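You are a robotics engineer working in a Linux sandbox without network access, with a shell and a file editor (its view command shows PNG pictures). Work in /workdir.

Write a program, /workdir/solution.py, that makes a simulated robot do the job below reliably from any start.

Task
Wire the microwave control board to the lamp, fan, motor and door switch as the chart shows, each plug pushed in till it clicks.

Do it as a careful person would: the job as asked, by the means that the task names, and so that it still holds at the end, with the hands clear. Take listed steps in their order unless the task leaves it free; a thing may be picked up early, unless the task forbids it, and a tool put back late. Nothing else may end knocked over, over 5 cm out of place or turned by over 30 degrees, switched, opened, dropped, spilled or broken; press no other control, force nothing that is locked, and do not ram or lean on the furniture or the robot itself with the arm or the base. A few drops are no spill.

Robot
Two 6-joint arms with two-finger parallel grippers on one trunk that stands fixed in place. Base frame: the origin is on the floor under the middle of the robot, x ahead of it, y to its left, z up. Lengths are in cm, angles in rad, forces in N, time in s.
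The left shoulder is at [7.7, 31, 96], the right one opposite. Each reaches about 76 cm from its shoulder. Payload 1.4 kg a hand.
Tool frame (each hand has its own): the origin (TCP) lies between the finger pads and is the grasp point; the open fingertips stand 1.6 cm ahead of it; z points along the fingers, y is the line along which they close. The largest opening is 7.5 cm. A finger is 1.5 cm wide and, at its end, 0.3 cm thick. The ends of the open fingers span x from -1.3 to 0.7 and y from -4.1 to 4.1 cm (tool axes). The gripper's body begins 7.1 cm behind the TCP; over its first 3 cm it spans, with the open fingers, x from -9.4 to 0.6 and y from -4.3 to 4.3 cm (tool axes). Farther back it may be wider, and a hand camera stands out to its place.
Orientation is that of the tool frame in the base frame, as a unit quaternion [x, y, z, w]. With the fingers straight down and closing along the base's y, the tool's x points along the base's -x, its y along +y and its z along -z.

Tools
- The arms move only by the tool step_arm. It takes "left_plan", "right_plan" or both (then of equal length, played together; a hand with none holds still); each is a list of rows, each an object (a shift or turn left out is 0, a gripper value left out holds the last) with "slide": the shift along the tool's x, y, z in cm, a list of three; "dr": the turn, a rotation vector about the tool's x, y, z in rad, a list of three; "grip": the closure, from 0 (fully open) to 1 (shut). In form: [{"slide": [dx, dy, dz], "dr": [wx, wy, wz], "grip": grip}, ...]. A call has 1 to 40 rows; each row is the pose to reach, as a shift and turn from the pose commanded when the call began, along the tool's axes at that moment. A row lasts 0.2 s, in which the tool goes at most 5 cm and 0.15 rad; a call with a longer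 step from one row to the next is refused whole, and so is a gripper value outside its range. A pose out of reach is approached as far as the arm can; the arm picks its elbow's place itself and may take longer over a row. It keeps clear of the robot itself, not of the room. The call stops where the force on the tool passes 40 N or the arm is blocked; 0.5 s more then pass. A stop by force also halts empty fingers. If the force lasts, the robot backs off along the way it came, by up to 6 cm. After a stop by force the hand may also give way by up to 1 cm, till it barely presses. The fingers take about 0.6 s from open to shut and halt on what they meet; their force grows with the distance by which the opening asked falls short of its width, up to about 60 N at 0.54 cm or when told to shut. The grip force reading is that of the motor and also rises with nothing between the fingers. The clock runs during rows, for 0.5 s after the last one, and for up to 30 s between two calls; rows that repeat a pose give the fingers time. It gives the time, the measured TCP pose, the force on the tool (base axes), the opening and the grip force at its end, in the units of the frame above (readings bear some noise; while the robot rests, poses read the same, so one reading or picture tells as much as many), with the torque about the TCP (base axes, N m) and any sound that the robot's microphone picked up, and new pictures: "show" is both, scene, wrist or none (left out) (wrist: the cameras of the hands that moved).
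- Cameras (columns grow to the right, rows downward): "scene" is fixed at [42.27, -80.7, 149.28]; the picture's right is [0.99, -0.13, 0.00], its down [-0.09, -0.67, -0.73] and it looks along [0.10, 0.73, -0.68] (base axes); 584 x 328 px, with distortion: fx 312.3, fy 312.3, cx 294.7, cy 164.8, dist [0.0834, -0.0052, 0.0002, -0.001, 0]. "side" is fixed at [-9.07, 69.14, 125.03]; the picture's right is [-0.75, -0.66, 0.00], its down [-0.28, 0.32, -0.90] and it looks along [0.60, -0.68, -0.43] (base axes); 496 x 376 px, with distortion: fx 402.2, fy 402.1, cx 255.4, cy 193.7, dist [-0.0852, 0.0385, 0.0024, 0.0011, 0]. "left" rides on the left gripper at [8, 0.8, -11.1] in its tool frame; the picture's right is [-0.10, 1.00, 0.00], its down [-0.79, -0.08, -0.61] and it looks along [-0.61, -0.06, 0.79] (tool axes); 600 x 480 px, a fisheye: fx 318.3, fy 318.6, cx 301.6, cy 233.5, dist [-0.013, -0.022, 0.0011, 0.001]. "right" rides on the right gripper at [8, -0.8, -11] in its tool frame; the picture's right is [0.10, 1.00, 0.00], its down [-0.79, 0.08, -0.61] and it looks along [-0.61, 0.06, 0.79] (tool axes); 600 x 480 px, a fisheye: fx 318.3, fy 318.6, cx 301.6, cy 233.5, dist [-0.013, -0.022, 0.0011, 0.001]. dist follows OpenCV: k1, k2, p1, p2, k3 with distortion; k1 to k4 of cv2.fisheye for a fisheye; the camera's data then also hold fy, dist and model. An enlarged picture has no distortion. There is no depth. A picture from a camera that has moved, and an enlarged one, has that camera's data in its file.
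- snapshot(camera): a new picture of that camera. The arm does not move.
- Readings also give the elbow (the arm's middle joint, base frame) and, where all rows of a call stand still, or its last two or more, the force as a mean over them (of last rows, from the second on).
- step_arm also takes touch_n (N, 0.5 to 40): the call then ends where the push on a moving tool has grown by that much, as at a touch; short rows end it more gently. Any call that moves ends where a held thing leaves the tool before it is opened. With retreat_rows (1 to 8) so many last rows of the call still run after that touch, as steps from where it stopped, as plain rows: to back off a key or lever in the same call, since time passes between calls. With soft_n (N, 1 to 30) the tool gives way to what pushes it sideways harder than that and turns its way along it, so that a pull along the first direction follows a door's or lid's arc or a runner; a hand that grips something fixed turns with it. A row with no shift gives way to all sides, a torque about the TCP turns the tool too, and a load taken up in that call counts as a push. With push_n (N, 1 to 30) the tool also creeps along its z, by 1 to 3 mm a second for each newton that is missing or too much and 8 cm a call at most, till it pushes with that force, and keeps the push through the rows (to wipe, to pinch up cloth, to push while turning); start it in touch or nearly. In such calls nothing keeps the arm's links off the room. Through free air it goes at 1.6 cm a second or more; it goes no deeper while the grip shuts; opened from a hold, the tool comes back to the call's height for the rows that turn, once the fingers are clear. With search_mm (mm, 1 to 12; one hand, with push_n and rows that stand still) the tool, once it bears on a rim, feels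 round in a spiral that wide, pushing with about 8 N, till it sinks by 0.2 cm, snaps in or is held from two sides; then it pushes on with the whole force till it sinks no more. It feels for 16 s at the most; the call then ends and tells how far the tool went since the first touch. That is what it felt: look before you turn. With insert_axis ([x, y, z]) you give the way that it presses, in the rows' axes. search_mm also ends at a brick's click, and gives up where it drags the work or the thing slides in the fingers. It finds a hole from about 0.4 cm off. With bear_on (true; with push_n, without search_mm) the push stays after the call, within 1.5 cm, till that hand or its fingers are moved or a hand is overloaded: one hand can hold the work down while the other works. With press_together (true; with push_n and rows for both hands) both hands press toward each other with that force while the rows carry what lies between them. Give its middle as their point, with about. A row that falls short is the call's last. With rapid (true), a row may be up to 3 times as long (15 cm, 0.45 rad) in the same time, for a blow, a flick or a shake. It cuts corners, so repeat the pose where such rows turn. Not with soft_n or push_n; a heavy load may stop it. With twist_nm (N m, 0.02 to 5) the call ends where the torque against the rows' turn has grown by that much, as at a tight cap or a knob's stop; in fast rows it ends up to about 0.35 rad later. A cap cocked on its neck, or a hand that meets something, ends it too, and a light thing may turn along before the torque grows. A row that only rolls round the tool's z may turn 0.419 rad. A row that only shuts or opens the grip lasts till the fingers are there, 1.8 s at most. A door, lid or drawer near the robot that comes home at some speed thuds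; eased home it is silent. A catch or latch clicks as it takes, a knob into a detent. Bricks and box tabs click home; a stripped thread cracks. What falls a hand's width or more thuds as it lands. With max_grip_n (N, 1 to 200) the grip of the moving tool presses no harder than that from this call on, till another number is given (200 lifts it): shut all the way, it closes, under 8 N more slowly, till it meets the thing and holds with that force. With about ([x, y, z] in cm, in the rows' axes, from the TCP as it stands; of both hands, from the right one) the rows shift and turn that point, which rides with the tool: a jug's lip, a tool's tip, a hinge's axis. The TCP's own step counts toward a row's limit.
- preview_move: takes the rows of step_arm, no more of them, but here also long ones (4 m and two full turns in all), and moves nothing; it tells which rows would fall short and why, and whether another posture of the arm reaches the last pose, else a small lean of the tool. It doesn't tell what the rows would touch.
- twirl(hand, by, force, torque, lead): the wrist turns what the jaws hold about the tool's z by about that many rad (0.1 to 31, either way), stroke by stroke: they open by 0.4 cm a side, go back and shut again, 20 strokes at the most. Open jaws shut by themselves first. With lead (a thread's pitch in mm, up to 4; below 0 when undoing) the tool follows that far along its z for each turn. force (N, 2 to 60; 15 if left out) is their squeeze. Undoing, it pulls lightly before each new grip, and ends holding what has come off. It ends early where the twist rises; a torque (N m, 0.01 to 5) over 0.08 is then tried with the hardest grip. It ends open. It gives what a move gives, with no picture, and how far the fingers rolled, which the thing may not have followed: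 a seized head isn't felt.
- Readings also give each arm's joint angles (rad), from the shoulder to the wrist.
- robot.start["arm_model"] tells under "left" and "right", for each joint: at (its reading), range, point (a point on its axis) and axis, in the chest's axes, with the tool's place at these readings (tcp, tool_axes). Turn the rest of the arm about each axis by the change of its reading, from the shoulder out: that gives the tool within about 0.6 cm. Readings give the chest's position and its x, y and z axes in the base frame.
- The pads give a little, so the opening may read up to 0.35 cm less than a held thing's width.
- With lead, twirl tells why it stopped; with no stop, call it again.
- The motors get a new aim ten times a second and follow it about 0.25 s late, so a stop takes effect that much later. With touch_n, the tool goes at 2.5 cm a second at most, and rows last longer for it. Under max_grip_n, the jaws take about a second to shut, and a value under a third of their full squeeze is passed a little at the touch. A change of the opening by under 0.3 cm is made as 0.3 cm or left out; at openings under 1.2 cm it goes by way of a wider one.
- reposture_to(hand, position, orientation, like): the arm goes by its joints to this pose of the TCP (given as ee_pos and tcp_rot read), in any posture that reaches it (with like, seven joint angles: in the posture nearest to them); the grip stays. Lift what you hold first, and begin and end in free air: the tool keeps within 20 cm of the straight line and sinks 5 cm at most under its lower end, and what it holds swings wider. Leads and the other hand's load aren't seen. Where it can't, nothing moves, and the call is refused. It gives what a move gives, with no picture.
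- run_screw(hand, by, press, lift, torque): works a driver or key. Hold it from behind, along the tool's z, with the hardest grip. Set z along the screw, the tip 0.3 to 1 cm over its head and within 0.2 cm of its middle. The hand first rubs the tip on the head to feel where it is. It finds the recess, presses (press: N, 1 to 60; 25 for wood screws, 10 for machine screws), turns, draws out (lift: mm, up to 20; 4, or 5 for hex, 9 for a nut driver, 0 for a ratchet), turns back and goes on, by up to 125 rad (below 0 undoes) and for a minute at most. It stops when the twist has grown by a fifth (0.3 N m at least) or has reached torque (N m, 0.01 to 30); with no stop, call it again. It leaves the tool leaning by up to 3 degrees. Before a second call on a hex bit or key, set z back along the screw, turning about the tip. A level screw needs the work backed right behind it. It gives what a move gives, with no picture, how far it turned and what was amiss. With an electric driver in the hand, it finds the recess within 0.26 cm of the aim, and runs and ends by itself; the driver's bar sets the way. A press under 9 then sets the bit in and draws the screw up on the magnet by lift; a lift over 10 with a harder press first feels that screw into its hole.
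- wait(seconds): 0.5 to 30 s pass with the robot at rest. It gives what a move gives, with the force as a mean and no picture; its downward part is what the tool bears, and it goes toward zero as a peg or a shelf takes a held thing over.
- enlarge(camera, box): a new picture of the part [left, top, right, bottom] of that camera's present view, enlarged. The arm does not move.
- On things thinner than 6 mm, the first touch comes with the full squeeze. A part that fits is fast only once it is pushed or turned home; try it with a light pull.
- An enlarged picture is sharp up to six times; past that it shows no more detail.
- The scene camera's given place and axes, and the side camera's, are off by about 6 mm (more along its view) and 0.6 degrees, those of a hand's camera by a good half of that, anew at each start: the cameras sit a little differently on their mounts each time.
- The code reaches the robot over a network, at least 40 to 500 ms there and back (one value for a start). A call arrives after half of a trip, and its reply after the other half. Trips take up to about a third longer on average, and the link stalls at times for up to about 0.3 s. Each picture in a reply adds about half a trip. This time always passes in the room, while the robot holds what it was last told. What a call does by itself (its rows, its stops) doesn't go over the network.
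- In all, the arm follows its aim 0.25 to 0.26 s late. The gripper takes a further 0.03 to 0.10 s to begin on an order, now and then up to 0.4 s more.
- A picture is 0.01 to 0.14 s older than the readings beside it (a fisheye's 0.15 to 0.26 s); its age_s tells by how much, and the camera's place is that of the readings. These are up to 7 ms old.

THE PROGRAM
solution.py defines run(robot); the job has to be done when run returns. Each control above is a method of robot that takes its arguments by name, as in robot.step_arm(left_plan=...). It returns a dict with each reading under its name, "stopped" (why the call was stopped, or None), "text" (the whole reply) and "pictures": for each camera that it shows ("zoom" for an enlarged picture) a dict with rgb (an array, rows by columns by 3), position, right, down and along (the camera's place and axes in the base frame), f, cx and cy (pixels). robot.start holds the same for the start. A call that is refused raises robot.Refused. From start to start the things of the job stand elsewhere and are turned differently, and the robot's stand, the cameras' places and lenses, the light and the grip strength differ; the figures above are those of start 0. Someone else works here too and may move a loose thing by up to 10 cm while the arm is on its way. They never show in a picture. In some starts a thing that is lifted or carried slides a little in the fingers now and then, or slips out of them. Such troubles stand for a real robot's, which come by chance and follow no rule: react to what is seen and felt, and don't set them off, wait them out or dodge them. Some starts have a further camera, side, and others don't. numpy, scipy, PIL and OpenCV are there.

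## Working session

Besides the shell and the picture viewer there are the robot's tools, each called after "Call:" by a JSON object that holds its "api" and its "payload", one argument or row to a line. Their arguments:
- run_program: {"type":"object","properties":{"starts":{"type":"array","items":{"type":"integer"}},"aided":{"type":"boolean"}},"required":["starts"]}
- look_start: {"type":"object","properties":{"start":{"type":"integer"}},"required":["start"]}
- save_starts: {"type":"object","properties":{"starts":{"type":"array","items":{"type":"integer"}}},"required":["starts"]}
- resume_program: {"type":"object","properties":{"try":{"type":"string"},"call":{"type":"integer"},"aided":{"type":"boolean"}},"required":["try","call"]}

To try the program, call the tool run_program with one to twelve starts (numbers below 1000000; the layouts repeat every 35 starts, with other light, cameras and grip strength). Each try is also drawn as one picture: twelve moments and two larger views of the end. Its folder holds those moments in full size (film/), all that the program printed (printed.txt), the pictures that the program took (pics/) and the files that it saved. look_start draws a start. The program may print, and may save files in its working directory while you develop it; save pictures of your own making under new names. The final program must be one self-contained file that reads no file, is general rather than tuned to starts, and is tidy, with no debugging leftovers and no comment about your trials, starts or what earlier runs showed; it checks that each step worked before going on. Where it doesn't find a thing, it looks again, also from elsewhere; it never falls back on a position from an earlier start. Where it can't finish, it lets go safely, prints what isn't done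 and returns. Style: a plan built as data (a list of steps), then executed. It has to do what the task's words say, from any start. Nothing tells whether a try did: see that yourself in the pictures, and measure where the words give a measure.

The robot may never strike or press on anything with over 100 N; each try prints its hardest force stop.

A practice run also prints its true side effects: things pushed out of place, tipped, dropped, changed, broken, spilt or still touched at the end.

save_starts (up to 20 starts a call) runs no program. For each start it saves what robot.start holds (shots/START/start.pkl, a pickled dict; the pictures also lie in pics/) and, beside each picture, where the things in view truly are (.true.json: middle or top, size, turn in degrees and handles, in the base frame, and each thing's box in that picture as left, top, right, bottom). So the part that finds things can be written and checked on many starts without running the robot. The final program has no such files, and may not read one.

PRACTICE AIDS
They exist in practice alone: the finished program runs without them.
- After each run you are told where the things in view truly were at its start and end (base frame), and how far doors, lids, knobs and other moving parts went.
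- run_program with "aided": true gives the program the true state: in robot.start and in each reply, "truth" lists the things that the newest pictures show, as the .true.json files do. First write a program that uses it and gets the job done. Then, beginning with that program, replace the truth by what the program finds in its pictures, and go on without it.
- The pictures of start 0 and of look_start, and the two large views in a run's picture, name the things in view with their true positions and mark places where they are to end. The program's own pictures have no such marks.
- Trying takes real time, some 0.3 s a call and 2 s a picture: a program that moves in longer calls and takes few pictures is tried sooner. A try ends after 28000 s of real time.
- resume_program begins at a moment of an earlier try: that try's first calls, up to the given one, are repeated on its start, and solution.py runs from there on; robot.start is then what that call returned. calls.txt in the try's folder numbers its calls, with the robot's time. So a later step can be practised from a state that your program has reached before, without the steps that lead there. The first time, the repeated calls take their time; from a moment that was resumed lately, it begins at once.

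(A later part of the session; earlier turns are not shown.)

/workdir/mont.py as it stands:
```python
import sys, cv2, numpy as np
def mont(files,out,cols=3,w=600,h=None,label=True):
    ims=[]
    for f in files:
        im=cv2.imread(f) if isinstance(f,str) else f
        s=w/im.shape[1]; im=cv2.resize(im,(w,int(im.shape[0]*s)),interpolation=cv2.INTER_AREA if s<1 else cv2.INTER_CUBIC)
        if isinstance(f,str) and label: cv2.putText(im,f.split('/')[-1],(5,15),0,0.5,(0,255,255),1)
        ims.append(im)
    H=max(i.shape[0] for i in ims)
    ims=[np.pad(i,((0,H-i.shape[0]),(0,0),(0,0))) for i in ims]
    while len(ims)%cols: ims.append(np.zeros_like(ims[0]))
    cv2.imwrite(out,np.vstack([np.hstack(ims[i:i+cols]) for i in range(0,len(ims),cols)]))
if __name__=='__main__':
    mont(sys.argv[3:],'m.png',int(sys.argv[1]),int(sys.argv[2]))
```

```bash
cd /workdir && R=runs/073_start378; for a in 66 116 242 297; do sed -n "$((a-12)),$((a+8))p" $R/calls.txt | awk '{printf "%s:%s:%s ", $1,$2,substr($4,1,4)}'; echo; done; ls $R/pics | grep png | head -400 | tr '\n' ' ' | cut -c1-3000
```

```text
54:59.5:snap 55:59.7:enla 56:61.4:step 57:62.1:step 58:63.0:step 59:64.7:step 60:64.8:enla 61:66.5:step 62:66.6:enla 63:68.7:step 64:68.8:enla 65:70.5:step 66:71.3:repo 67:72.5:step 68:73.8:step 69:76.2:step 70:78.0:step 71:78.1:snap 72:78.3:enla 73:81.4:step 74:81.5:snap 
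104:113.3:step 105:117.8:step 106:120.2:step 107:121.8:step 108:123.0:step 109:124.4:step 110:126.8:step 111:128.0:step 112:129.3:step 113:131.7:step 114:135.0:step 115:138.6:step 116:139.4:repo 117:139.5:snap 118:139.7:enla 119:141.5:step 120:141.6:snap 121:141.9:enla 122:147.1:step 123:149.5:step 124:149.5:snap 
230:286.1:enla 231:288.3:step 232:288.4:enla 233:290.5:step 234:290.6:enla 235:293.1:step 236:293.2:enla 237:295.7:step 238:295.8:enla 239:298.5:step 240:298.6:enla 241:300.6:step 242:301.3:repo 243:301.4:enla 244:302.8:step 245:304.1:step 246:306.5:step 247:308.3:step 248:308.4:snap 249:308.7:enla 250:310.8:step 
285:350.2:step 286:355.6:step 287:358.0:step 288:359.6:step 289:360.8:step 290:362.2:step 291:364.7:step 292:368.3:step 293:368.4:snap 294:368.7:enla 295:372.4:step 296:378.0:step 297:378.8:repo 298:381.0:step 299:381.1:enla 300:383.2:step 301:383.3:enla 302:385.1:step 303:386.0:step 304:386.8:step 305:387.6:step 
000_left.png 000_right.png 000_scene.png 000_side.png 002_right.png 003_zoom.png 005_right.png 006_zoom.png 009_right.png 011_right.png 015_left.png 016_zoom.png 018_left.png 019_zoom.png 022_left.png 025_left.png 029_right.png 031_right.png 032_zoom.png 033_zoom.png 037_zoom.png 039_zoom.png 047_zoom.png 051_zoom.png 053_right.png 055_zoom.png 057_right.png 058_zoom.png 064_right.png 065_zoom.png 071_zoom.png 073_zoom.png 075_zoom.png 084_right.png 085_zoom.png 088_right.png 089_zoom.png 093_zoom.png 095_zoom.png 101_zoom.png 104_zoom.png 107_right.png 108_zoom.png 110_right.png 111_zoom.png 113_right.png 114_zoom.png 139_left.png 140_zoom.png 142_left.png 143_zoom.png 147_right.png 148_zoom.png 152_zoom.png 154_zoom.png 156_zoom.png 159_zoom.png 162_right.png 163_zoom.png 165_right.png 166_zoom.png 169_right.png 170_zoom.png 175_zoom.png 177_zoom.png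 185_left.png 186_zoom.png 190_right.png 193_zoom.png 196_zoom.png 206_right.png 208_right.png 209_zoom.png 210_zoom.png 214_zoom.png 216_zoom.png 223_zoom.png 227_zoom.png 229_right.png 230_zoom.png 232_right.png 233_zoom.png 235_right.png 236_zoom.png 245_zoom.png 251_zoom.png 260_zoom.png 262_zoom.png 264_zoom.png 266_zoom.png 269_zoom.png 271_zoom.png 273_zoom.png 275_zoom.png 278_zoom.png 284_right.png 285_zoom.png 288_zoom.png 290_zoom.png 296_zoom.png 301_zoom.png 303_right.png 304_zoom.png 310_right.png 311_zoom.png 313_right.png 314_zoom.png 318_zoom.png 320_zoom.png 322_zoom.png 332_right.png 333_zoom.png 338_zoom.png 341_zoom.png 348_zoom.png 353_zoom.png 364_left.png 365_zoom.png 368_zoom.png 370_zoom.png 375_zoom.png 378_zoom.png 380_left.png 381_zoom.png 383_left.png 384_zoom.png 389_left.png 390_zoom.png 399_zoom.png 405_left.png 406_zoom.png 408_left.png 410_left.png 411_zoom.png 412_zoom.png 415_zoom.png 417_zoom.png 425_zoom.png 428_zoom.png 430_left.png 431_zoom.png 433_left.png 434_zoom.png 439_left.png 440_zoom.png 445_zoom.png 452_left.png 453_zoom.png 455_left.png 456_zoom.png 459_zoom.png 461_zoom.png 463_zoom.png 466_zoom.png 468_left.png 469_zoom.png 472_left.png 473_zoom.png 480_left.png 481_zoom.png 486_zoom.png 488_zoom.png 494_left.png 495_zoom.png 498_left.png 501_zoom.png 503_zoom.png 515_left.png 517_left.png 518_zoom.png 519_zoom.png 522_zoom.png 524_zoom.png 526_zoom.png 529_zoom.png 531_left.png 532_zoom.png 534_left.png 535_zoom.png 540_left.png 541_zoom.png 544_zoom.png 551_left.png 552_zoom.png 554_left.png 555_zoom.png 558_zoom.png 560_zoom.png 566_zoom.png 569_zoom.png 571_left.png 572_zoom.png 575_left.png 576_zoom.png 579_left.png 580_zoom.png 588_zoom.png 590_zoom.png 596_left.png 597_zoom.png 599_left.png 600_zoom.png 602_left.png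 603_zoom.png 605_left.png 606_zoom.png 608_left.png 609_zoom.png 611_left.png 612_zoom.png 615_left.png 616_zoom.png 619_right.png 620_zoom.png 
```

```bash
cd /workdir && P=runs/073_start378/pics; python3 mont.py 4 330 $P/065_zoom.png $P/071_zoom.png $P/073_zoom.png $P/075_zoom.png $P/262_zoom.png $P/269_zoom.png $P/275_zoom.png $P/278_zoom.png
```

```text
(no output)
```

View /workdir/m.png

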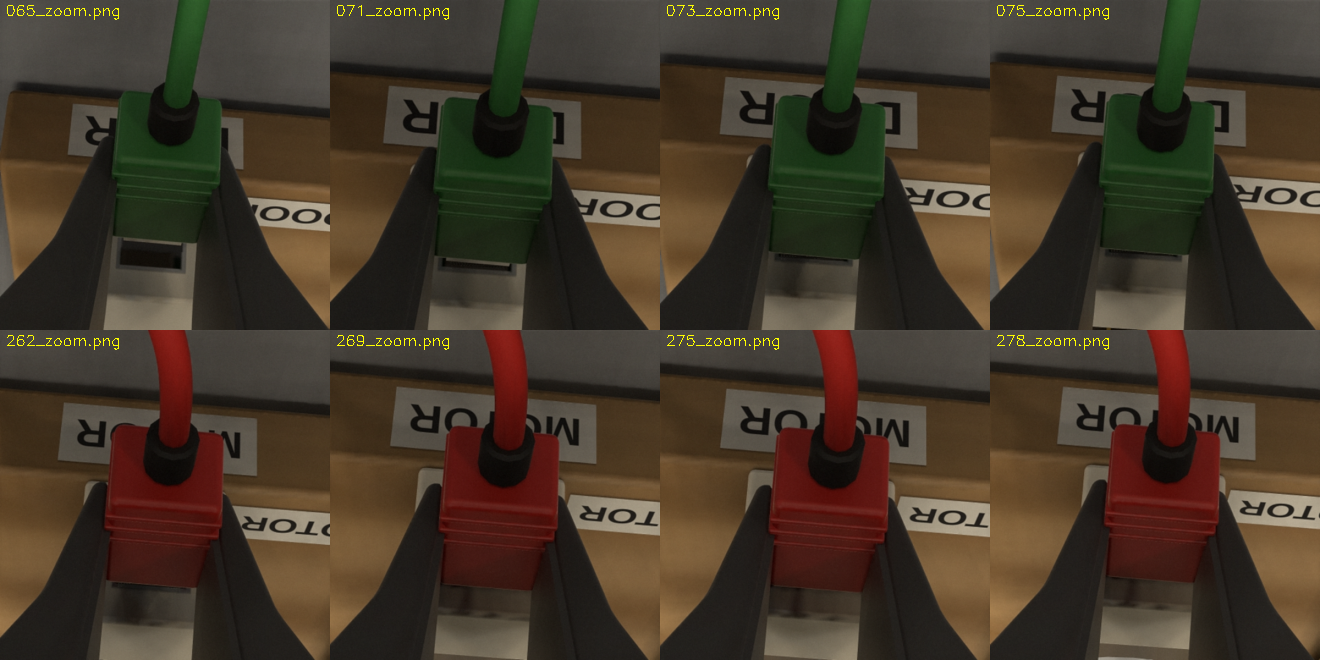

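```bash
cd /workdir && R=runs/073_start378; sed -n "205,290p" $R/calls.txt | awk '{printf "%s:%s:%s ", $1,$2,substr($4,1,4)}'; echo; P=$R/pics; python3 mont.py 4 330 $P/278_zoom.png $P/284_right.png $P/285_zoom.png $P/288_zoom.png $P/290_zoom.png $P/296_zoom.png $P/301_zoom.png $P/304_zoom.png $P/311_zoom.png $P/314_zoom.png $P/318_zoom.png $P/320_zoom.png
```

```text
205:259.2:step 206:260.0:step 207:260.9:step 208:261.7:step 209:262.5:step 210:263.3:step 211:265.1:step 212:265.1:enla 213:266.2:step 214:268.2:step 215:269.8:step 216:270.7:step 217:272.5:step 218:272.6:enla 219:273.8:step 220:275.8:step 221:277.6:step 222:278.4:step 223:279.2:step 224:280.0:step 225:281.8:step 226:281.9:enla 227:283.8:step 228:283.9:enla 229:286.0:step 230:286.1:enla 231:288.3:step 232:288.4:enla 233:290.5:step 234:290.6:enla 235:293.1:step 236:293.2:enla 237:295.7:step 238:295.8:enla 239:298.5:step 240:298.6:enla 241:300.6:step 242:301.3:repo 243:301.4:enla 244:302.8:step 245:304.1:step 246:306.5:step 247:308.3:step 248:308.4:snap 249:308.7:enla 250:310.8:step 251:313.1:step 252:313.1:enla 253:315.2:step 254:315.3:enla 255:317.0:step 256:317.9:step 257:318.7:step 258:319.4:step 259:320.4:step 260:320.4:enla 261:322.1:step 262:322.9:step 263:323.8:step 264:323.9:enla 265:325.4:step 266:325.4:snap 267:325.7:enla 268:328.0:step 269:329.2:step 270:330.6:step 271:333.0:step 272:334.8:step 273:334.8:snap 274:335.0:enla 275:338.4:step 276:338.4:snap 277:338.7:enla 278:342.8:step 279:344.9:step 280:345.0:enla 281:346.9:step 282:347.0:enla 283:348.6:step 284:348.7:enla 285:350.2:step 286:355.6:step 287:358.0:step 288:359.6:step 289:360.8:step 290:362.2:step 
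```

View /workdir/m.png

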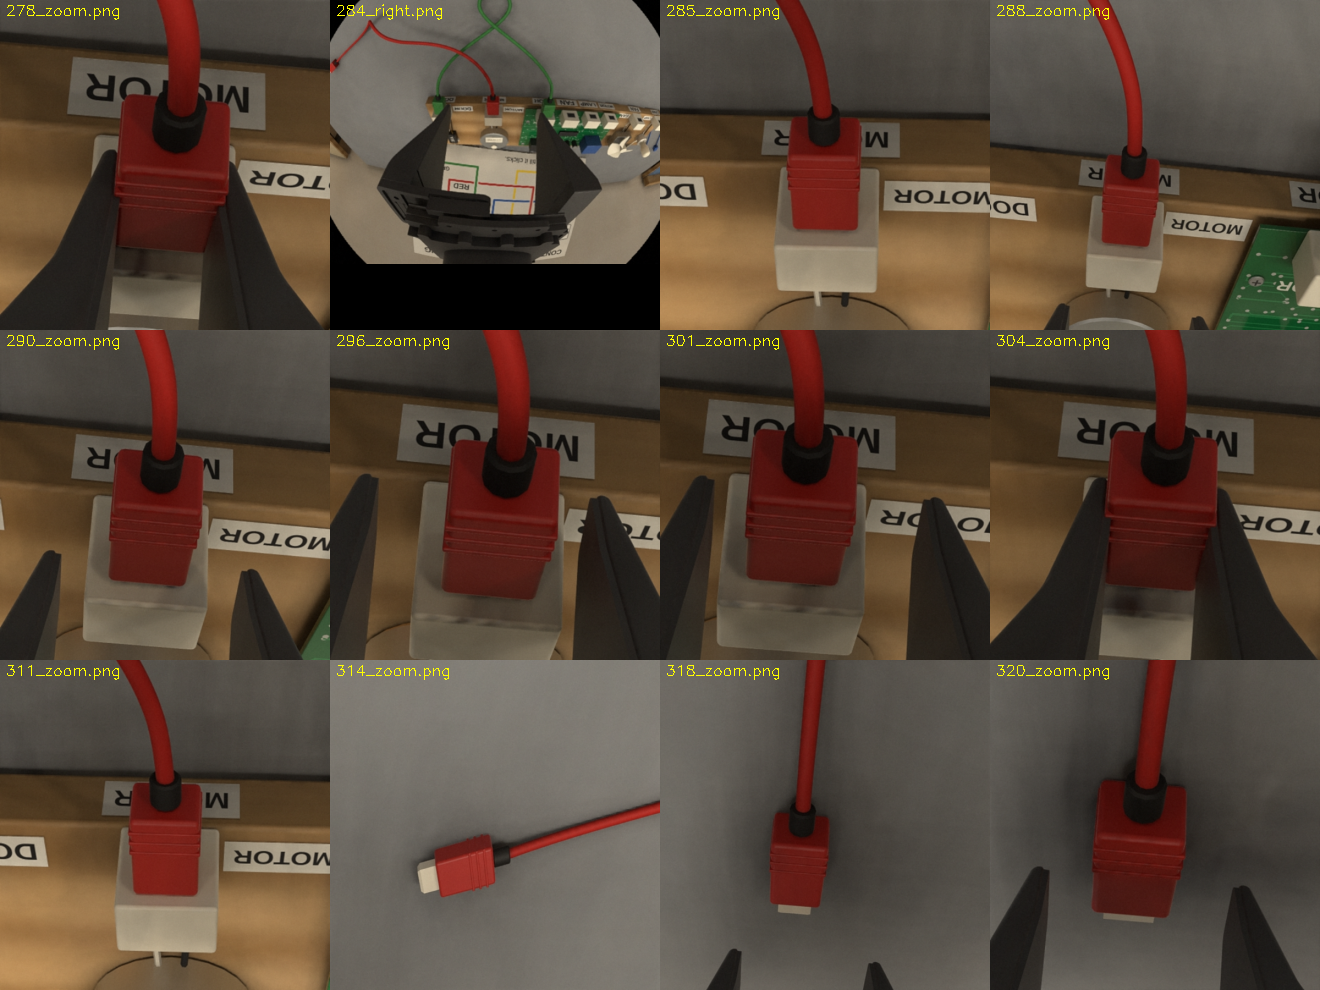

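Call:
{"api": "run_program", "payload": {
  "starts": [420,421,422,423,425,429,430,431,432,436,437,438]
}}

```text
start 420: the program ran to its end; ended at 572 s after 422 calls; force stops 0; side effects: none; picture: runs/074_start420/film.png
truly, at the start (base frame, cm): yellow harness lead middle [43.0, 30.6, 74.2]; yellow harness plug middle [53.7, 29.7, 74.6], turned -108.0 degrees; yellow harness plug middle [52.2, 25.2, 74.6], turned -108.0 degrees; blue harness lead middle [48.6, 43.8, 74.2]; blue harness plug middle [59.3, 43.0, 74.6], turned -108.0 degrees; blue harness plug middle [57.8, 38.4, 74.6], turned -108.0 degrees; red harness lead middle [58.8, -46.8, 74.2]; red harness plug middle [67.5, -40.5, 74.6], turned -67.0 degrees; red harness plug middle [69.4, -44.9, 74.6], turned -67.0 degrees; green harness lead middle [46.0, -31.3, 74.2]; green harness plug middle [56.8, -30.5, 74.6], turned -99.0 degrees; green harness plug middle [56.0, -35.3, 74.6], turned -99.0 degrees
truly, at the end (base frame, cm): yellow harness lead middle [39.4, 9.4, 76.2]; yellow harness plug middle [45.6, -0.6, 77.6], turned -99.0 degrees; yellow harness plug middle [48.2, 17.8, 77.6], turned -97.0 degrees; blue harness lead middle [37.4, 5.3, 76.4]; blue harness plug middle [45.1, -4.4, 77.6], turned -99.0 degrees; blue harness plug middle [47.2, 10.4, 77.6], turned -97.0 degrees; red harness lead middle [35.9, -6.1, 76.3]; red harness plug middle [43.6, -15.4, 77.6], turned -98.0 degrees; red harness plug middle [46.2, 3.1, 77.6], turned -98.0 degrees; green harness lead middle [35.5, -13.6, 76.0]; green harness plug middle [42.5, -22.8, 77.6], turned -99.0 degrees; green harness plug middle [44.6, -8.2, 77.6], turned -98.0 degrees
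setback (advance): the plug has slid in the fingers
done: all eight plugs are home

start 421: the program ran to its end; ended at 552 s after 449 calls; force stops 0; side effects: none; picture: runs/074_start421/film.png
truly, at the start (base frame, cm): yellow harness lead middle [55.6, 23.2, 74.2]; yellow harness plug middle [66.4, 23.0, 74.6], turned -104.0 degrees; yellow harness plug middle [65.2, 18.3, 74.6], turned -104.0 degrees; blue harness lead middle [52.6, 37.8, 74.2]; blue harness plug middle [62.3, 33.2, 74.6], turned -128.0 degrees; blue harness plug middle [59.3, 29.4, 74.6], turned -128.0 degrees; red harness lead middle [44.6, -52.0, 74.2]; red harness plug middle [51.8, -44.0, 74.6], turned -55.0 degrees; red harness plug middle [54.6, -47.9, 74.6], turned -55.0 degrees; green harness lead middle [51.7, -35.2, 74.2]; green harness plug middle [62.5, -35.5, 74.6], turned -105.0 degrees; green harness plug middle [61.3, -40.2, 74.6], turned -105.0 degrees; test rig middle [55.3, -8.6, 77.6], turned -99.0 degrees
truly, at the end (base frame, cm): yellow harness lead middle [43.1, 4.8, 76.2]; yellow harness plug middle [49.2, -5.5, 77.6], turned -102.0 degrees; yellow harness plug middle [52.2, 12.7, 77.6], turned -98.0 degrees; blue harness lead middle [40.9, 0.7, 76.5]; blue harness plug middle [48.5, -9.3, 77.6], turned -102.0 degrees; blue harness plug middle [51.0, 5.3, 77.6], turned -99.0 degrees; red harness lead middle [40.2, -9.8, 76.5]; red harness plug middle [46.7, -20.3, 77.6], turned -100.0 degrees; red harness plug middle [49.8, -1.9, 77.6], turned -99.0 degrees; green harness lead middle [38.2, -19.2, 76.0]; green harness plug middle [45.5, -27.7, 77.6], turned -100.0 degrees; green harness plug middle [47.9, -13.1, 77.6], turned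 -99.0 degrees
done: all eight plugs are home

start 422: the program ran to its end; ended at 661 s after 494 calls; force stops 0; side effects: none; picture: runs/074_start422/film.png
truly, at the start (base frame, cm): yellow harness lead middle [41.7, 29.4, 74.2]; yellow harness plug middle [52.2, 31.6, 74.6], turned -91.0 degrees; yellow harness plug middle [52.1, 26.8, 74.6], turned -91.0 degrees; blue harness lead middle [49.2, 40.8, 74.2]; blue harness plug middle [59.5, 37.9, 74.6], turned -119.0 degrees; blue harness plug middle [57.2, 33.7, 74.6], turned -119.0 degrees; red harness lead middle [47.9, -51.0, 74.2]; red harness plug middle [55.2, -43.1, 74.6], turned -56.0 degrees; red harness plug middle [57.9, -47.1, 74.6], turned -56.0 degrees; green harness lead middle [54.5, -32.5, 74.2]; green harness plug middle [64.6, -28.8, 74.6], turned -83.0 degrees; green harness plug middle [65.2, -33.6, 74.6], turned -83.0 degrees; test rig middle [55.7, -1.5, 77.6], turned -92.0 degrees
truly, at the end (base frame, cm): yellow harness lead middle [42.1, 10.0, 76.2]; yellow harness plug middle [49.3, 0.6, 77.6], turned -93.0 degrees; yellow harness plug middle [50.0, 19.2, 77.6], turned -91.0 degrees; blue harness lead middle [40.5, 5.6, 76.4]; blue harness plug middle [49.1, -3.1, 77.6], turned -94.0 degrees; blue harness plug middle [49.7, 11.7, 77.6], turned -92.0 degrees; red harness lead middle [40.1, -5.8, 76.4]; red harness plug middle [48.6, -14.3, 77.6], turned -92.0 degrees; red harness plug middle [49.4, 4.4, 77.6], turned -91.0 degrees; green harness lead middle [40.5, -13.3, 76.0]; green harness plug middle [48.4, -21.7, 77.6], turned -93.0 degrees; green harness plug middle [49.0, -7.0, 77.6], turned -92.0 degrees
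setback (advance): the plug has slid in the fingers
done: all eight plugs are home

start 423: the program ran to its end; ended at 548 s after 466 calls; force stops 0; side effects: none; picture: runs/074_start423/film.png
truly, at the start (base frame, cm): yellow harness lead middle [49.2, 40.0, 74.2]; yellow harness plug middle [59.7, 37.3, 74.6], turned -117.0 degrees; yellow harness plug middle [57.5, 33.1, 74.6], turned -117.0 degrees; blue harness lead middle [55.0, 35.5, 74.4]; blue harness plug middle [65.2, 36.9, 74.6], turned -93.0 degrees; blue harness plug middle [65.0, 32.1, 74.6], turned -93.0 degrees; red harness lead middle [33.5, -26.2, 74.2]; red harness plug middle [43.9, -23.6, 74.6], turned -89.0 degrees; red harness plug middle [44.0, -28.4, 74.6], turned -89.0 degrees; green harness lead middle [44.5, -27.3, 74.3]; green harness plug middle [55.5, -28.7, 74.6], turned -122.0 degrees; green harness plug middle [52.9, -32.8, 74.6], turned -122.0 degrees; test rig middle [51.6, 3.7, 77.6], turned -89.0 degrees; wiring chart middle [72.3, -0.7, 87.3], turned -89.0 degrees
truly, at the end (base frame, cm): yellow harness lead middle [37.1, 14.7, 76.4]; yellow harness plug middle [45.1, 5.5, 77.6], turned -90.0 degrees; yellow harness plug middle [44.9, 24.1, 77.6], turned -89.0 degrees; blue harness lead middle [36.3, 11.0, 77.2]; blue harness plug middle [45.1, 1.8, 77.6], turned -90.0 degrees; blue harness plug middle [45.0, 16.6, 77.6], turned -89.0 degrees; red harness lead middle [37.2, -0.1, 76.2]; red harness plug middle [45.2, -9.3, 77.6], turned -90.0 degrees; red harness plug middle [45.1, 9.3, 77.6], turned -89.0 degrees; green harness lead middle [36.9, -9.1, 76.0]; green harness plug middle [45.3, -16.9, 77.6], turned -90.0 degrees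; green harness plug middle [45.1, -2.1, 77.6], turned -89.0 degrees
done: all eight plugs are home

start 425: the program ran to its end; ended at 594 s after 495 calls; force stops 0; side effects: none; picture: runs/074_start425/film.png
truly, at the start (base frame, cm): yellow harness lead middle [45.0, 40.9, 74.2]; yellow harness plug middle [55.8, 40.7, 74.6], turned -104.0 degrees; yellow harness plug middle [54.6, 36.0, 74.6], turned -104.0 degrees; blue harness lead middle [65.1, 42.9, 74.2]; blue harness plug middle [75.1, 47.1, 74.6], turned -80.0 degrees; blue harness plug middle [75.9, 42.3, 74.6], turned -80.0 degrees; red harness lead middle [61.4, -31.6, 74.2]; red harness plug middle [72.0, -33.5, 74.6], turned -113.0 degrees; red harness plug middle [70.1, -37.9, 74.6], turned -113.0 degrees; green harness lead middle [50.3, -18.8, 74.2]; green harness plug middle [61.1, -19.7, 74.6], turned -108.0 degrees; green harness plug middle [59.6, -24.3, 74.6], turned -108.0 degrees
truly, at the end (base frame, cm): yellow harness lead middle [44.2, 19.4, 76.4]; yellow harness plug middle [52.0, 10.5, 77.6], turned -90.0 degrees; yellow harness plug middle [51.6, 29.0, 77.6], turned -88.0 degrees; blue harness lead middle [42.7, 14.8, 76.5]; blue harness plug middle [52.1, 6.7, 77.6], turned -89.0 degrees; blue harness plug middle [51.8, 21.5, 77.6], turned -89.0 degrees; red harness lead middle [44.1, 4.7, 76.4]; red harness plug middle [52.3, -4.4, 77.6], turned -90.0 degrees; red harness plug middle [51.9, 14.2, 77.6], turned -88.0 degrees; green harness lead middle [43.9, -4.8, 75.9]; green harness plug middle [52.5, -11.9, 77.6], turned -90.0 degrees; green harness plug middle [52.2, 2.8, 77.6], turned -87.0 degrees
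done: all eight plugs are home

start 429: the program ran to its end; ended at 647 s after 439 calls; force stops 0; side effects: none; picture: runs/074_start429/film.png
truly, at the start (base frame, cm): yellow harness lead middle [40.5, 20.6, 74.2]; yellow harness plug middle [50.5, 24.6, 74.6], turned -81.0 degrees; yellow harness plug middle [51.2, 19.8, 74.6], turned -81.0 degrees; blue harness lead middle [41.3, 32.9, 74.2]; blue harness plug middle [51.1, 37.3, 74.6], turned -79.0 degrees; blue harness plug middle [52.1, 32.6, 74.6], turned -79.0 degrees; red harness lead middle [42.6, -46.4, 74.2]; red harness plug middle [53.0, -49.2, 74.6], turned -118.0 degrees; red harness plug middle [50.8, -53.5, 74.6], turned -118.0 degrees; green harness lead middle [49.2, -40.8, 74.2]; green harness plug middle [60.0, -40.3, 74.6], turned -100.0 degrees; green harness plug middle [59.1, -45.0, 74.6], turned -100.0 degrees; test rig middle [51.8, -8.0, 77.6], turned -99.0 degrees
truly, at the end (base frame, cm): yellow harness lead middle [39.4, 5.1, 76.2]; yellow harness plug middle [45.6, -5.1, 77.6], turned -100.0 degrees; yellow harness plug middle [48.4, 13.3, 77.6], turned -97.0 degrees; blue harness lead middle [37.3, 0.9, 76.4]; blue harness plug middle [45.0, -8.8, 77.6], turned -100.0 degrees; blue harness plug middle [47.2, 5.8, 77.6], turned -98.0 degrees; red harness lead middle [35.8, -10.6, 76.4]; red harness plug middle [43.4, -19.9, 77.6], turned -99.0 degrees; red harness plug middle [46.2, -1.4, 77.6], turned -99.0 degrees; green harness lead middle [35.5, -18.1, 76.1]; green harness plug middle [42.3, -27.3, 77.6], turned -99.0 degrees; green harness plug middle [44.5, -12.7, 77.6], turned -98.0 degrees
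done: all eight plugs are home

start 430: the program ran to its end; ended at 525 s after 440 calls; force stops 0; side effects: none; picture: runs/074_start430/film.png
truly, at the start (base frame, cm): yellow harness lead middle [50.6, 32.4, 74.2]; yellow harness plug middle [61.3, 33.6, 74.6], turned -97.0 degrees; yellow harness plug middle [60.8, 28.8, 74.6], turned -97.0 degrees; blue harness lead middle [39.1, 40.2, 74.2]; blue harness plug middle [47.9, 46.4, 74.6], turned -68.0 degrees; blue harness plug middle [49.7, 41.9, 74.6], turned -68.0 degrees; red harness lead middle [56.0, -32.0, 74.3]; red harness plug middle [67.1, -31.6, 74.6], turned -113.0 degrees; red harness plug middle [65.2, -36.1, 74.6], turned -113.0 degrees; green harness lead middle [50.0, -29.3, 74.2]; green harness plug middle [60.8, -29.0, 74.6], turned -102.0 degrees; green harness plug middle [59.8, -33.7, 74.6], turned -102.0 degrees
truly, at the end (base frame, cm): yellow harness lead middle [37.8, 12.3, 76.3]; yellow harness plug middle [46.0, 3.8, 77.6], turned -87.0 degrees; yellow harness plug middle [44.9, 22.3, 77.6], turned -86.0 degrees; blue harness lead middle [36.6, 7.8, 76.6]; blue harness plug middle [46.2, 0.0, 77.6], turned -87.0 degrees; blue harness plug middle [45.3, 14.9, 77.6], turned -86.0 degrees; red harness lead middle [38.3, -2.7, 76.4]; red harness plug middle [46.9, -11.1, 77.6], turned -88.0 degrees; red harness plug middle [45.8, 7.5, 77.6], turned -85.0 degrees; green harness lead middle [38.4, -11.8, 75.8]; green harness plug middle [47.3, -18.5, 77.6], turned -87.0 degrees; green harness plug middle [46.4, -3.8, 77.6], turned -85.0 degrees
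done: all eight plugs are home

start 431: the program ran to its end; ended at 676 s after 502 calls; force stops 0; side effects: none; picture: runs/074_start431/film.png
truly, at the start (base frame, cm): yellow harness lead middle [46.3, 32.1, 74.2]; yellow harness plug middle [56.6, 35.1, 74.6], turned -87.0 degrees; yellow harness plug middle [56.9, 30.3, 74.6], turned -87.0 degrees; blue harness lead middle [63.6, 41.8, 74.2]; blue harness plug middle [73.8, 45.3, 74.6], turned -84.0 degrees; blue harness plug middle [74.3, 40.5, 74.6], turned -84.0 degrees; red harness lead middle [54.4, -38.2, 74.2]; red harness plug middle [65.0, -36.8, 74.6], turned -96.0 degrees; red harness plug middle [64.6, -41.6, 74.6], turned -96.0 degrees; green harness lead middle [42.4, -24.5, 74.2]; green harness plug middle [53.0, -26.3, 74.6], turned -112.0 degrees; green harness plug middle [51.2, -30.8, 74.6], turned -113.0 degrees; test rig middle [52.8, 1.0, 77.6], turned -99.0 degrees
truly, at the end (base frame, cm): yellow harness lead middle [40.5, 14.0, 76.3]; yellow harness plug middle [46.7, 3.9, 77.6], turned -99.0 degrees; yellow harness plug middle [49.5, 22.2, 77.6], turned -98.0 degrees; blue harness lead middle [38.3, 9.7, 76.6]; blue harness plug middle [46.1, 0.1, 77.6], turned -99.0 degrees; blue harness plug middle [48.4, 14.8, 77.6], turned -99.0 degrees; red harness lead middle [37.5, -0.7, 76.5]; red harness plug middle [44.4, -10.9, 77.6], turned -100.0 degrees; red harness plug middle [47.3, 7.6, 77.6], turned -98.0 degrees; green harness lead middle [36.1, -9.8, 76.0]; green harness plug middle [43.3, -18.3, 77.6], turned -100.0 degrees; green harness plug middle [45.5, -3.7, 77.6], turned -98.0 degrees
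done: all eight plugs are home

start 432: the program ran to its end; ended at 562 s after 416 calls; force stops 0; side effects: none; picture: runs/074_start432/film.png
truly, at the start (base frame, cm): yellow harness lead middle [44.1, 32.2, 74.2]; yellow harness plug middle [51.8, 39.7, 74.6], turned -59.0 degrees; yellow harness plug middle [54.3, 35.6, 74.6], turned -59.0 degrees; blue harness lead middle [36.2, 43.2, 74.2]; blue harness plug middle [46.4, 46.7, 74.6], turned -84.0 degrees; blue harness plug middle [46.8, 41.9, 74.6], turned -84.0 degrees; red harness lead middle [40.1, -36.4, 74.2]; red harness plug middle [49.1, -30.5, 74.6], turned -70.0 degrees; red harness plug middle [50.8, -35.0, 74.6], turned -70.0 degrees; green harness lead middle [44.1, -20.9, 74.2]; green harness plug middle [54.8, -21.6, 74.6], turned -106.0 degrees; green harness plug middle [53.5, -26.2, 74.6], turned -106.0 degrees; test rig middle [53.4, 5.5, 77.6], turned -86.0 degrees
truly, at the end (base frame, cm): yellow harness lead middle [38.6, 15.6, 76.4]; yellow harness plug middle [46.8, 7.0, 77.6], turned -87.0 degrees; yellow harness plug middle [45.7, 25.5, 77.6], turned -86.0 degrees; blue harness lead middle [37.4, 11.0, 76.5]; blue harness plug middle [47.1, 3.2, 77.6], turned -86.0 degrees; blue harness plug middle [46.1, 18.0, 77.6], turned -86.0 degrees; red harness lead middle [39.3, 0.7, 76.2]; red harness plug middle [47.8, -7.9, 77.6], turned -87.0 degrees; red harness plug middle [46.6, 10.7, 77.6], turned -83.0 degrees; green harness lead middle [39.5, -8.7, 75.8]; green harness plug middle [48.2, -15.4, 77.6], turned -87.0 degrees; green harness plug middle [47.3, -0.7, 77.6], turned -85.0 degrees
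done: all eight plugs are home

start 436: the program ran to its end; ended at 702 s after 491 calls; force stops 0; side effects: none; picture: runs/074_start436/film.png
truly, at the start (base frame, cm): yellow harness lead middle [52.3, 24.6, 74.2]; yellow harness plug middle [63.0, 23.1, 74.6], turned -111.0 degrees; yellow harness plug middle [61.2, 18.6, 74.6], turned -111.0 degrees; blue harness lead middle [52.0, 34.6, 74.2]; blue harness plug middle [62.7, 35.7, 74.6], turned -97.0 degrees; blue harness plug middle [62.1, 31.0, 74.6], turned -97.0 degrees; red harness lead middle [42.6, -42.8, 74.2]; red harness plug middle [52.9, -46.0, 74.6], turned -120.0 degrees; red harness plug middle [50.5, -50.1, 74.6], turned -120.0 degrees; green harness lead middle [47.8, -44.3, 75.0]; green harness plug middle [56.9, -39.1, 74.6], turned -73.0 degrees; green harness plug middle [58.3, -43.6, 74.6], turned -73.0 degrees; test rig middle [53.1, -8.7, 77.6], turned -77.0 degrees; wiring chart middle [77.8, -17.9, 87.3], turned -85.0 degrees
truly, at the end (base frame, cm): yellow harness lead middle [36.0, -1.1, 76.5]; yellow harness plug middle [46.3, -8.3, 77.6], turned -77.0 degrees; yellow harness plug middle [41.9, 9.7, 77.6], turned -75.0 degrees; blue harness lead middle [36.8, -6.2, 76.3]; blue harness plug middle [47.2, -12.1, 77.6], turned -77.0 degrees; blue harness plug middle [43.7, 2.4, 77.6], turned -76.0 degrees; red harness lead middle [39.3, -16.3, 76.6]; red harness plug middle [49.8, -22.9, 77.6], turned -77.0 degrees; red harness plug middle [45.4, -4.7, 77.6], turned -76.0 degrees; green harness lead middle [42.0, -23.4, 77.0]; green harness plug middle [51.5, -30.1, 77.6], turned -77.0 degrees; green harness plug middle [48.1, -15.8, 77.6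], turned -76.0 degrees
done: all eight plugs are home

start 437: the program ran to its end; ended at 810 s after 524 calls; force stops 0; side effects: none; picture: runs/074_start437/film.png
truly, at the start (base frame, cm): yellow harness lead middle [44.6, 32.3, 74.2]; yellow harness plug middle [51.5, 40.5, 74.6], turned -53.0 degrees; yellow harness plug middle [54.4, 36.7, 74.6], turned -53.0 degrees; blue harness lead middle [52.9, 55.3, 74.2]; blue harness plug middle [63.5, 53.6, 74.6], turned -112.0 degrees; blue harness plug middle [61.7, 49.2, 74.6], turned -112.0 degrees; red harness lead middle [59.9, -34.3, 74.2]; red harness plug middle [70.2, -30.9, 74.6], turned -85.0 degrees; red harness plug middle [70.6, -35.7, 74.6], turned -85.0 degrees; green harness lead middle [62.3, -22.1, 74.2]; green harness plug middle [73.0, -20.9, 74.6], turned -96.0 degrees; green harness plug middle [72.5, -25.7, 74.6], turned -96.0 degrees
truly, at the end (base frame, cm): yellow harness lead middle [39.0, 19.3, 76.1]; yellow harness plug middle [45.9, 9.7, 77.6], turned -94.0 degrees; yellow harness plug middle [47.1, 28.3, 77.6], turned -94.0 degrees; blue harness lead middle [37.5, 14.1, 76.1]; blue harness plug middle [45.6, 6.0, 77.6], turned -95.0 degrees; blue harness plug middle [46.6, 20.8, 77.6], turned -93.0 degrees; red harness lead middle [37.2, 4.6, 76.4]; red harness plug middle [44.8, -5.1, 77.6], turned -96.0 degrees; red harness plug middle [46.1, 13.5, 77.6], turned -94.0 degrees; green harness lead middle [36.4, -4.6, 75.8]; green harness plug middle [44.3, -12.6, 77.6], turned -95.0 degrees; green harness plug middle [45.3, 2.1, 77.6], turned -93.0 degrees
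setback (advance): the plug isn't where it was
setback (advance): the plug has slid in the fingers
done: all eight plugs are home

start 438: the program ran to its end; ended at 561 s after 461 calls; force stops 0; side effects: none; picture: runs/074_start438/film.png
truly, at the start (base frame, cm): yellow harness lead middle [44.7, 36.7, 74.2]; yellow harness plug middle [55.3, 34.9, 74.6], turned -112.0 degrees; yellow harness plug middle [53.5, 30.5, 74.6], turned -112.0 degrees; blue harness lead middle [53.5, 44.5, 74.2]; blue harness plug middle [64.1, 46.6, 74.6], turned -92.0 degrees; blue harness plug middle [63.9, 41.8, 74.6], turned -92.0 degrees; red harness lead middle [59.9, -27.4, 74.2]; red harness plug middle [70.4, -29.5, 74.6], turned -114.0 degrees; red harness plug middle [68.5, -33.9, 74.6], turned -114.0 degrees; green harness lead middle [39.0, -27.3, 74.2]; green harness plug middle [49.8, -26.8, 74.6], turned -101.0 degrees; green harness plug middle [48.9, -31.6, 74.6], turned -101.0 degrees
truly, at the end (base frame, cm): yellow harness lead middle [41.1, 16.2, 76.0]; yellow harness plug middle [47.3, 5.8, 77.6], turned -100.0 degrees; yellow harness plug middle [50.2, 24.1, 77.6], turned -98.0 degrees; blue harness lead middle [39.4, 10.5, 76.3]; blue harness plug middle [46.7, 2.0, 77.6], turned -99.0 degrees; blue harness plug middle [49.0, 16.7, 77.6], turned -99.0 degrees; red harness lead middle [37.5, 0.3, 76.2]; red harness plug middle [44.9, -8.9, 77.6], turned -100.0 degrees; red harness plug middle [47.8, 9.5, 77.6], turned -96.0 degrees; green harness lead middle [37.0, -7.1, 76.0]; green harness plug middle [43.7, -16.3, 77.6], turned -100.0 degrees; green harness plug middle [46.1, -1.8, 77.6], turned -98.0 degrees
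setback (advance): the plug has slid in the fingers
done: all eight plugs are home
```

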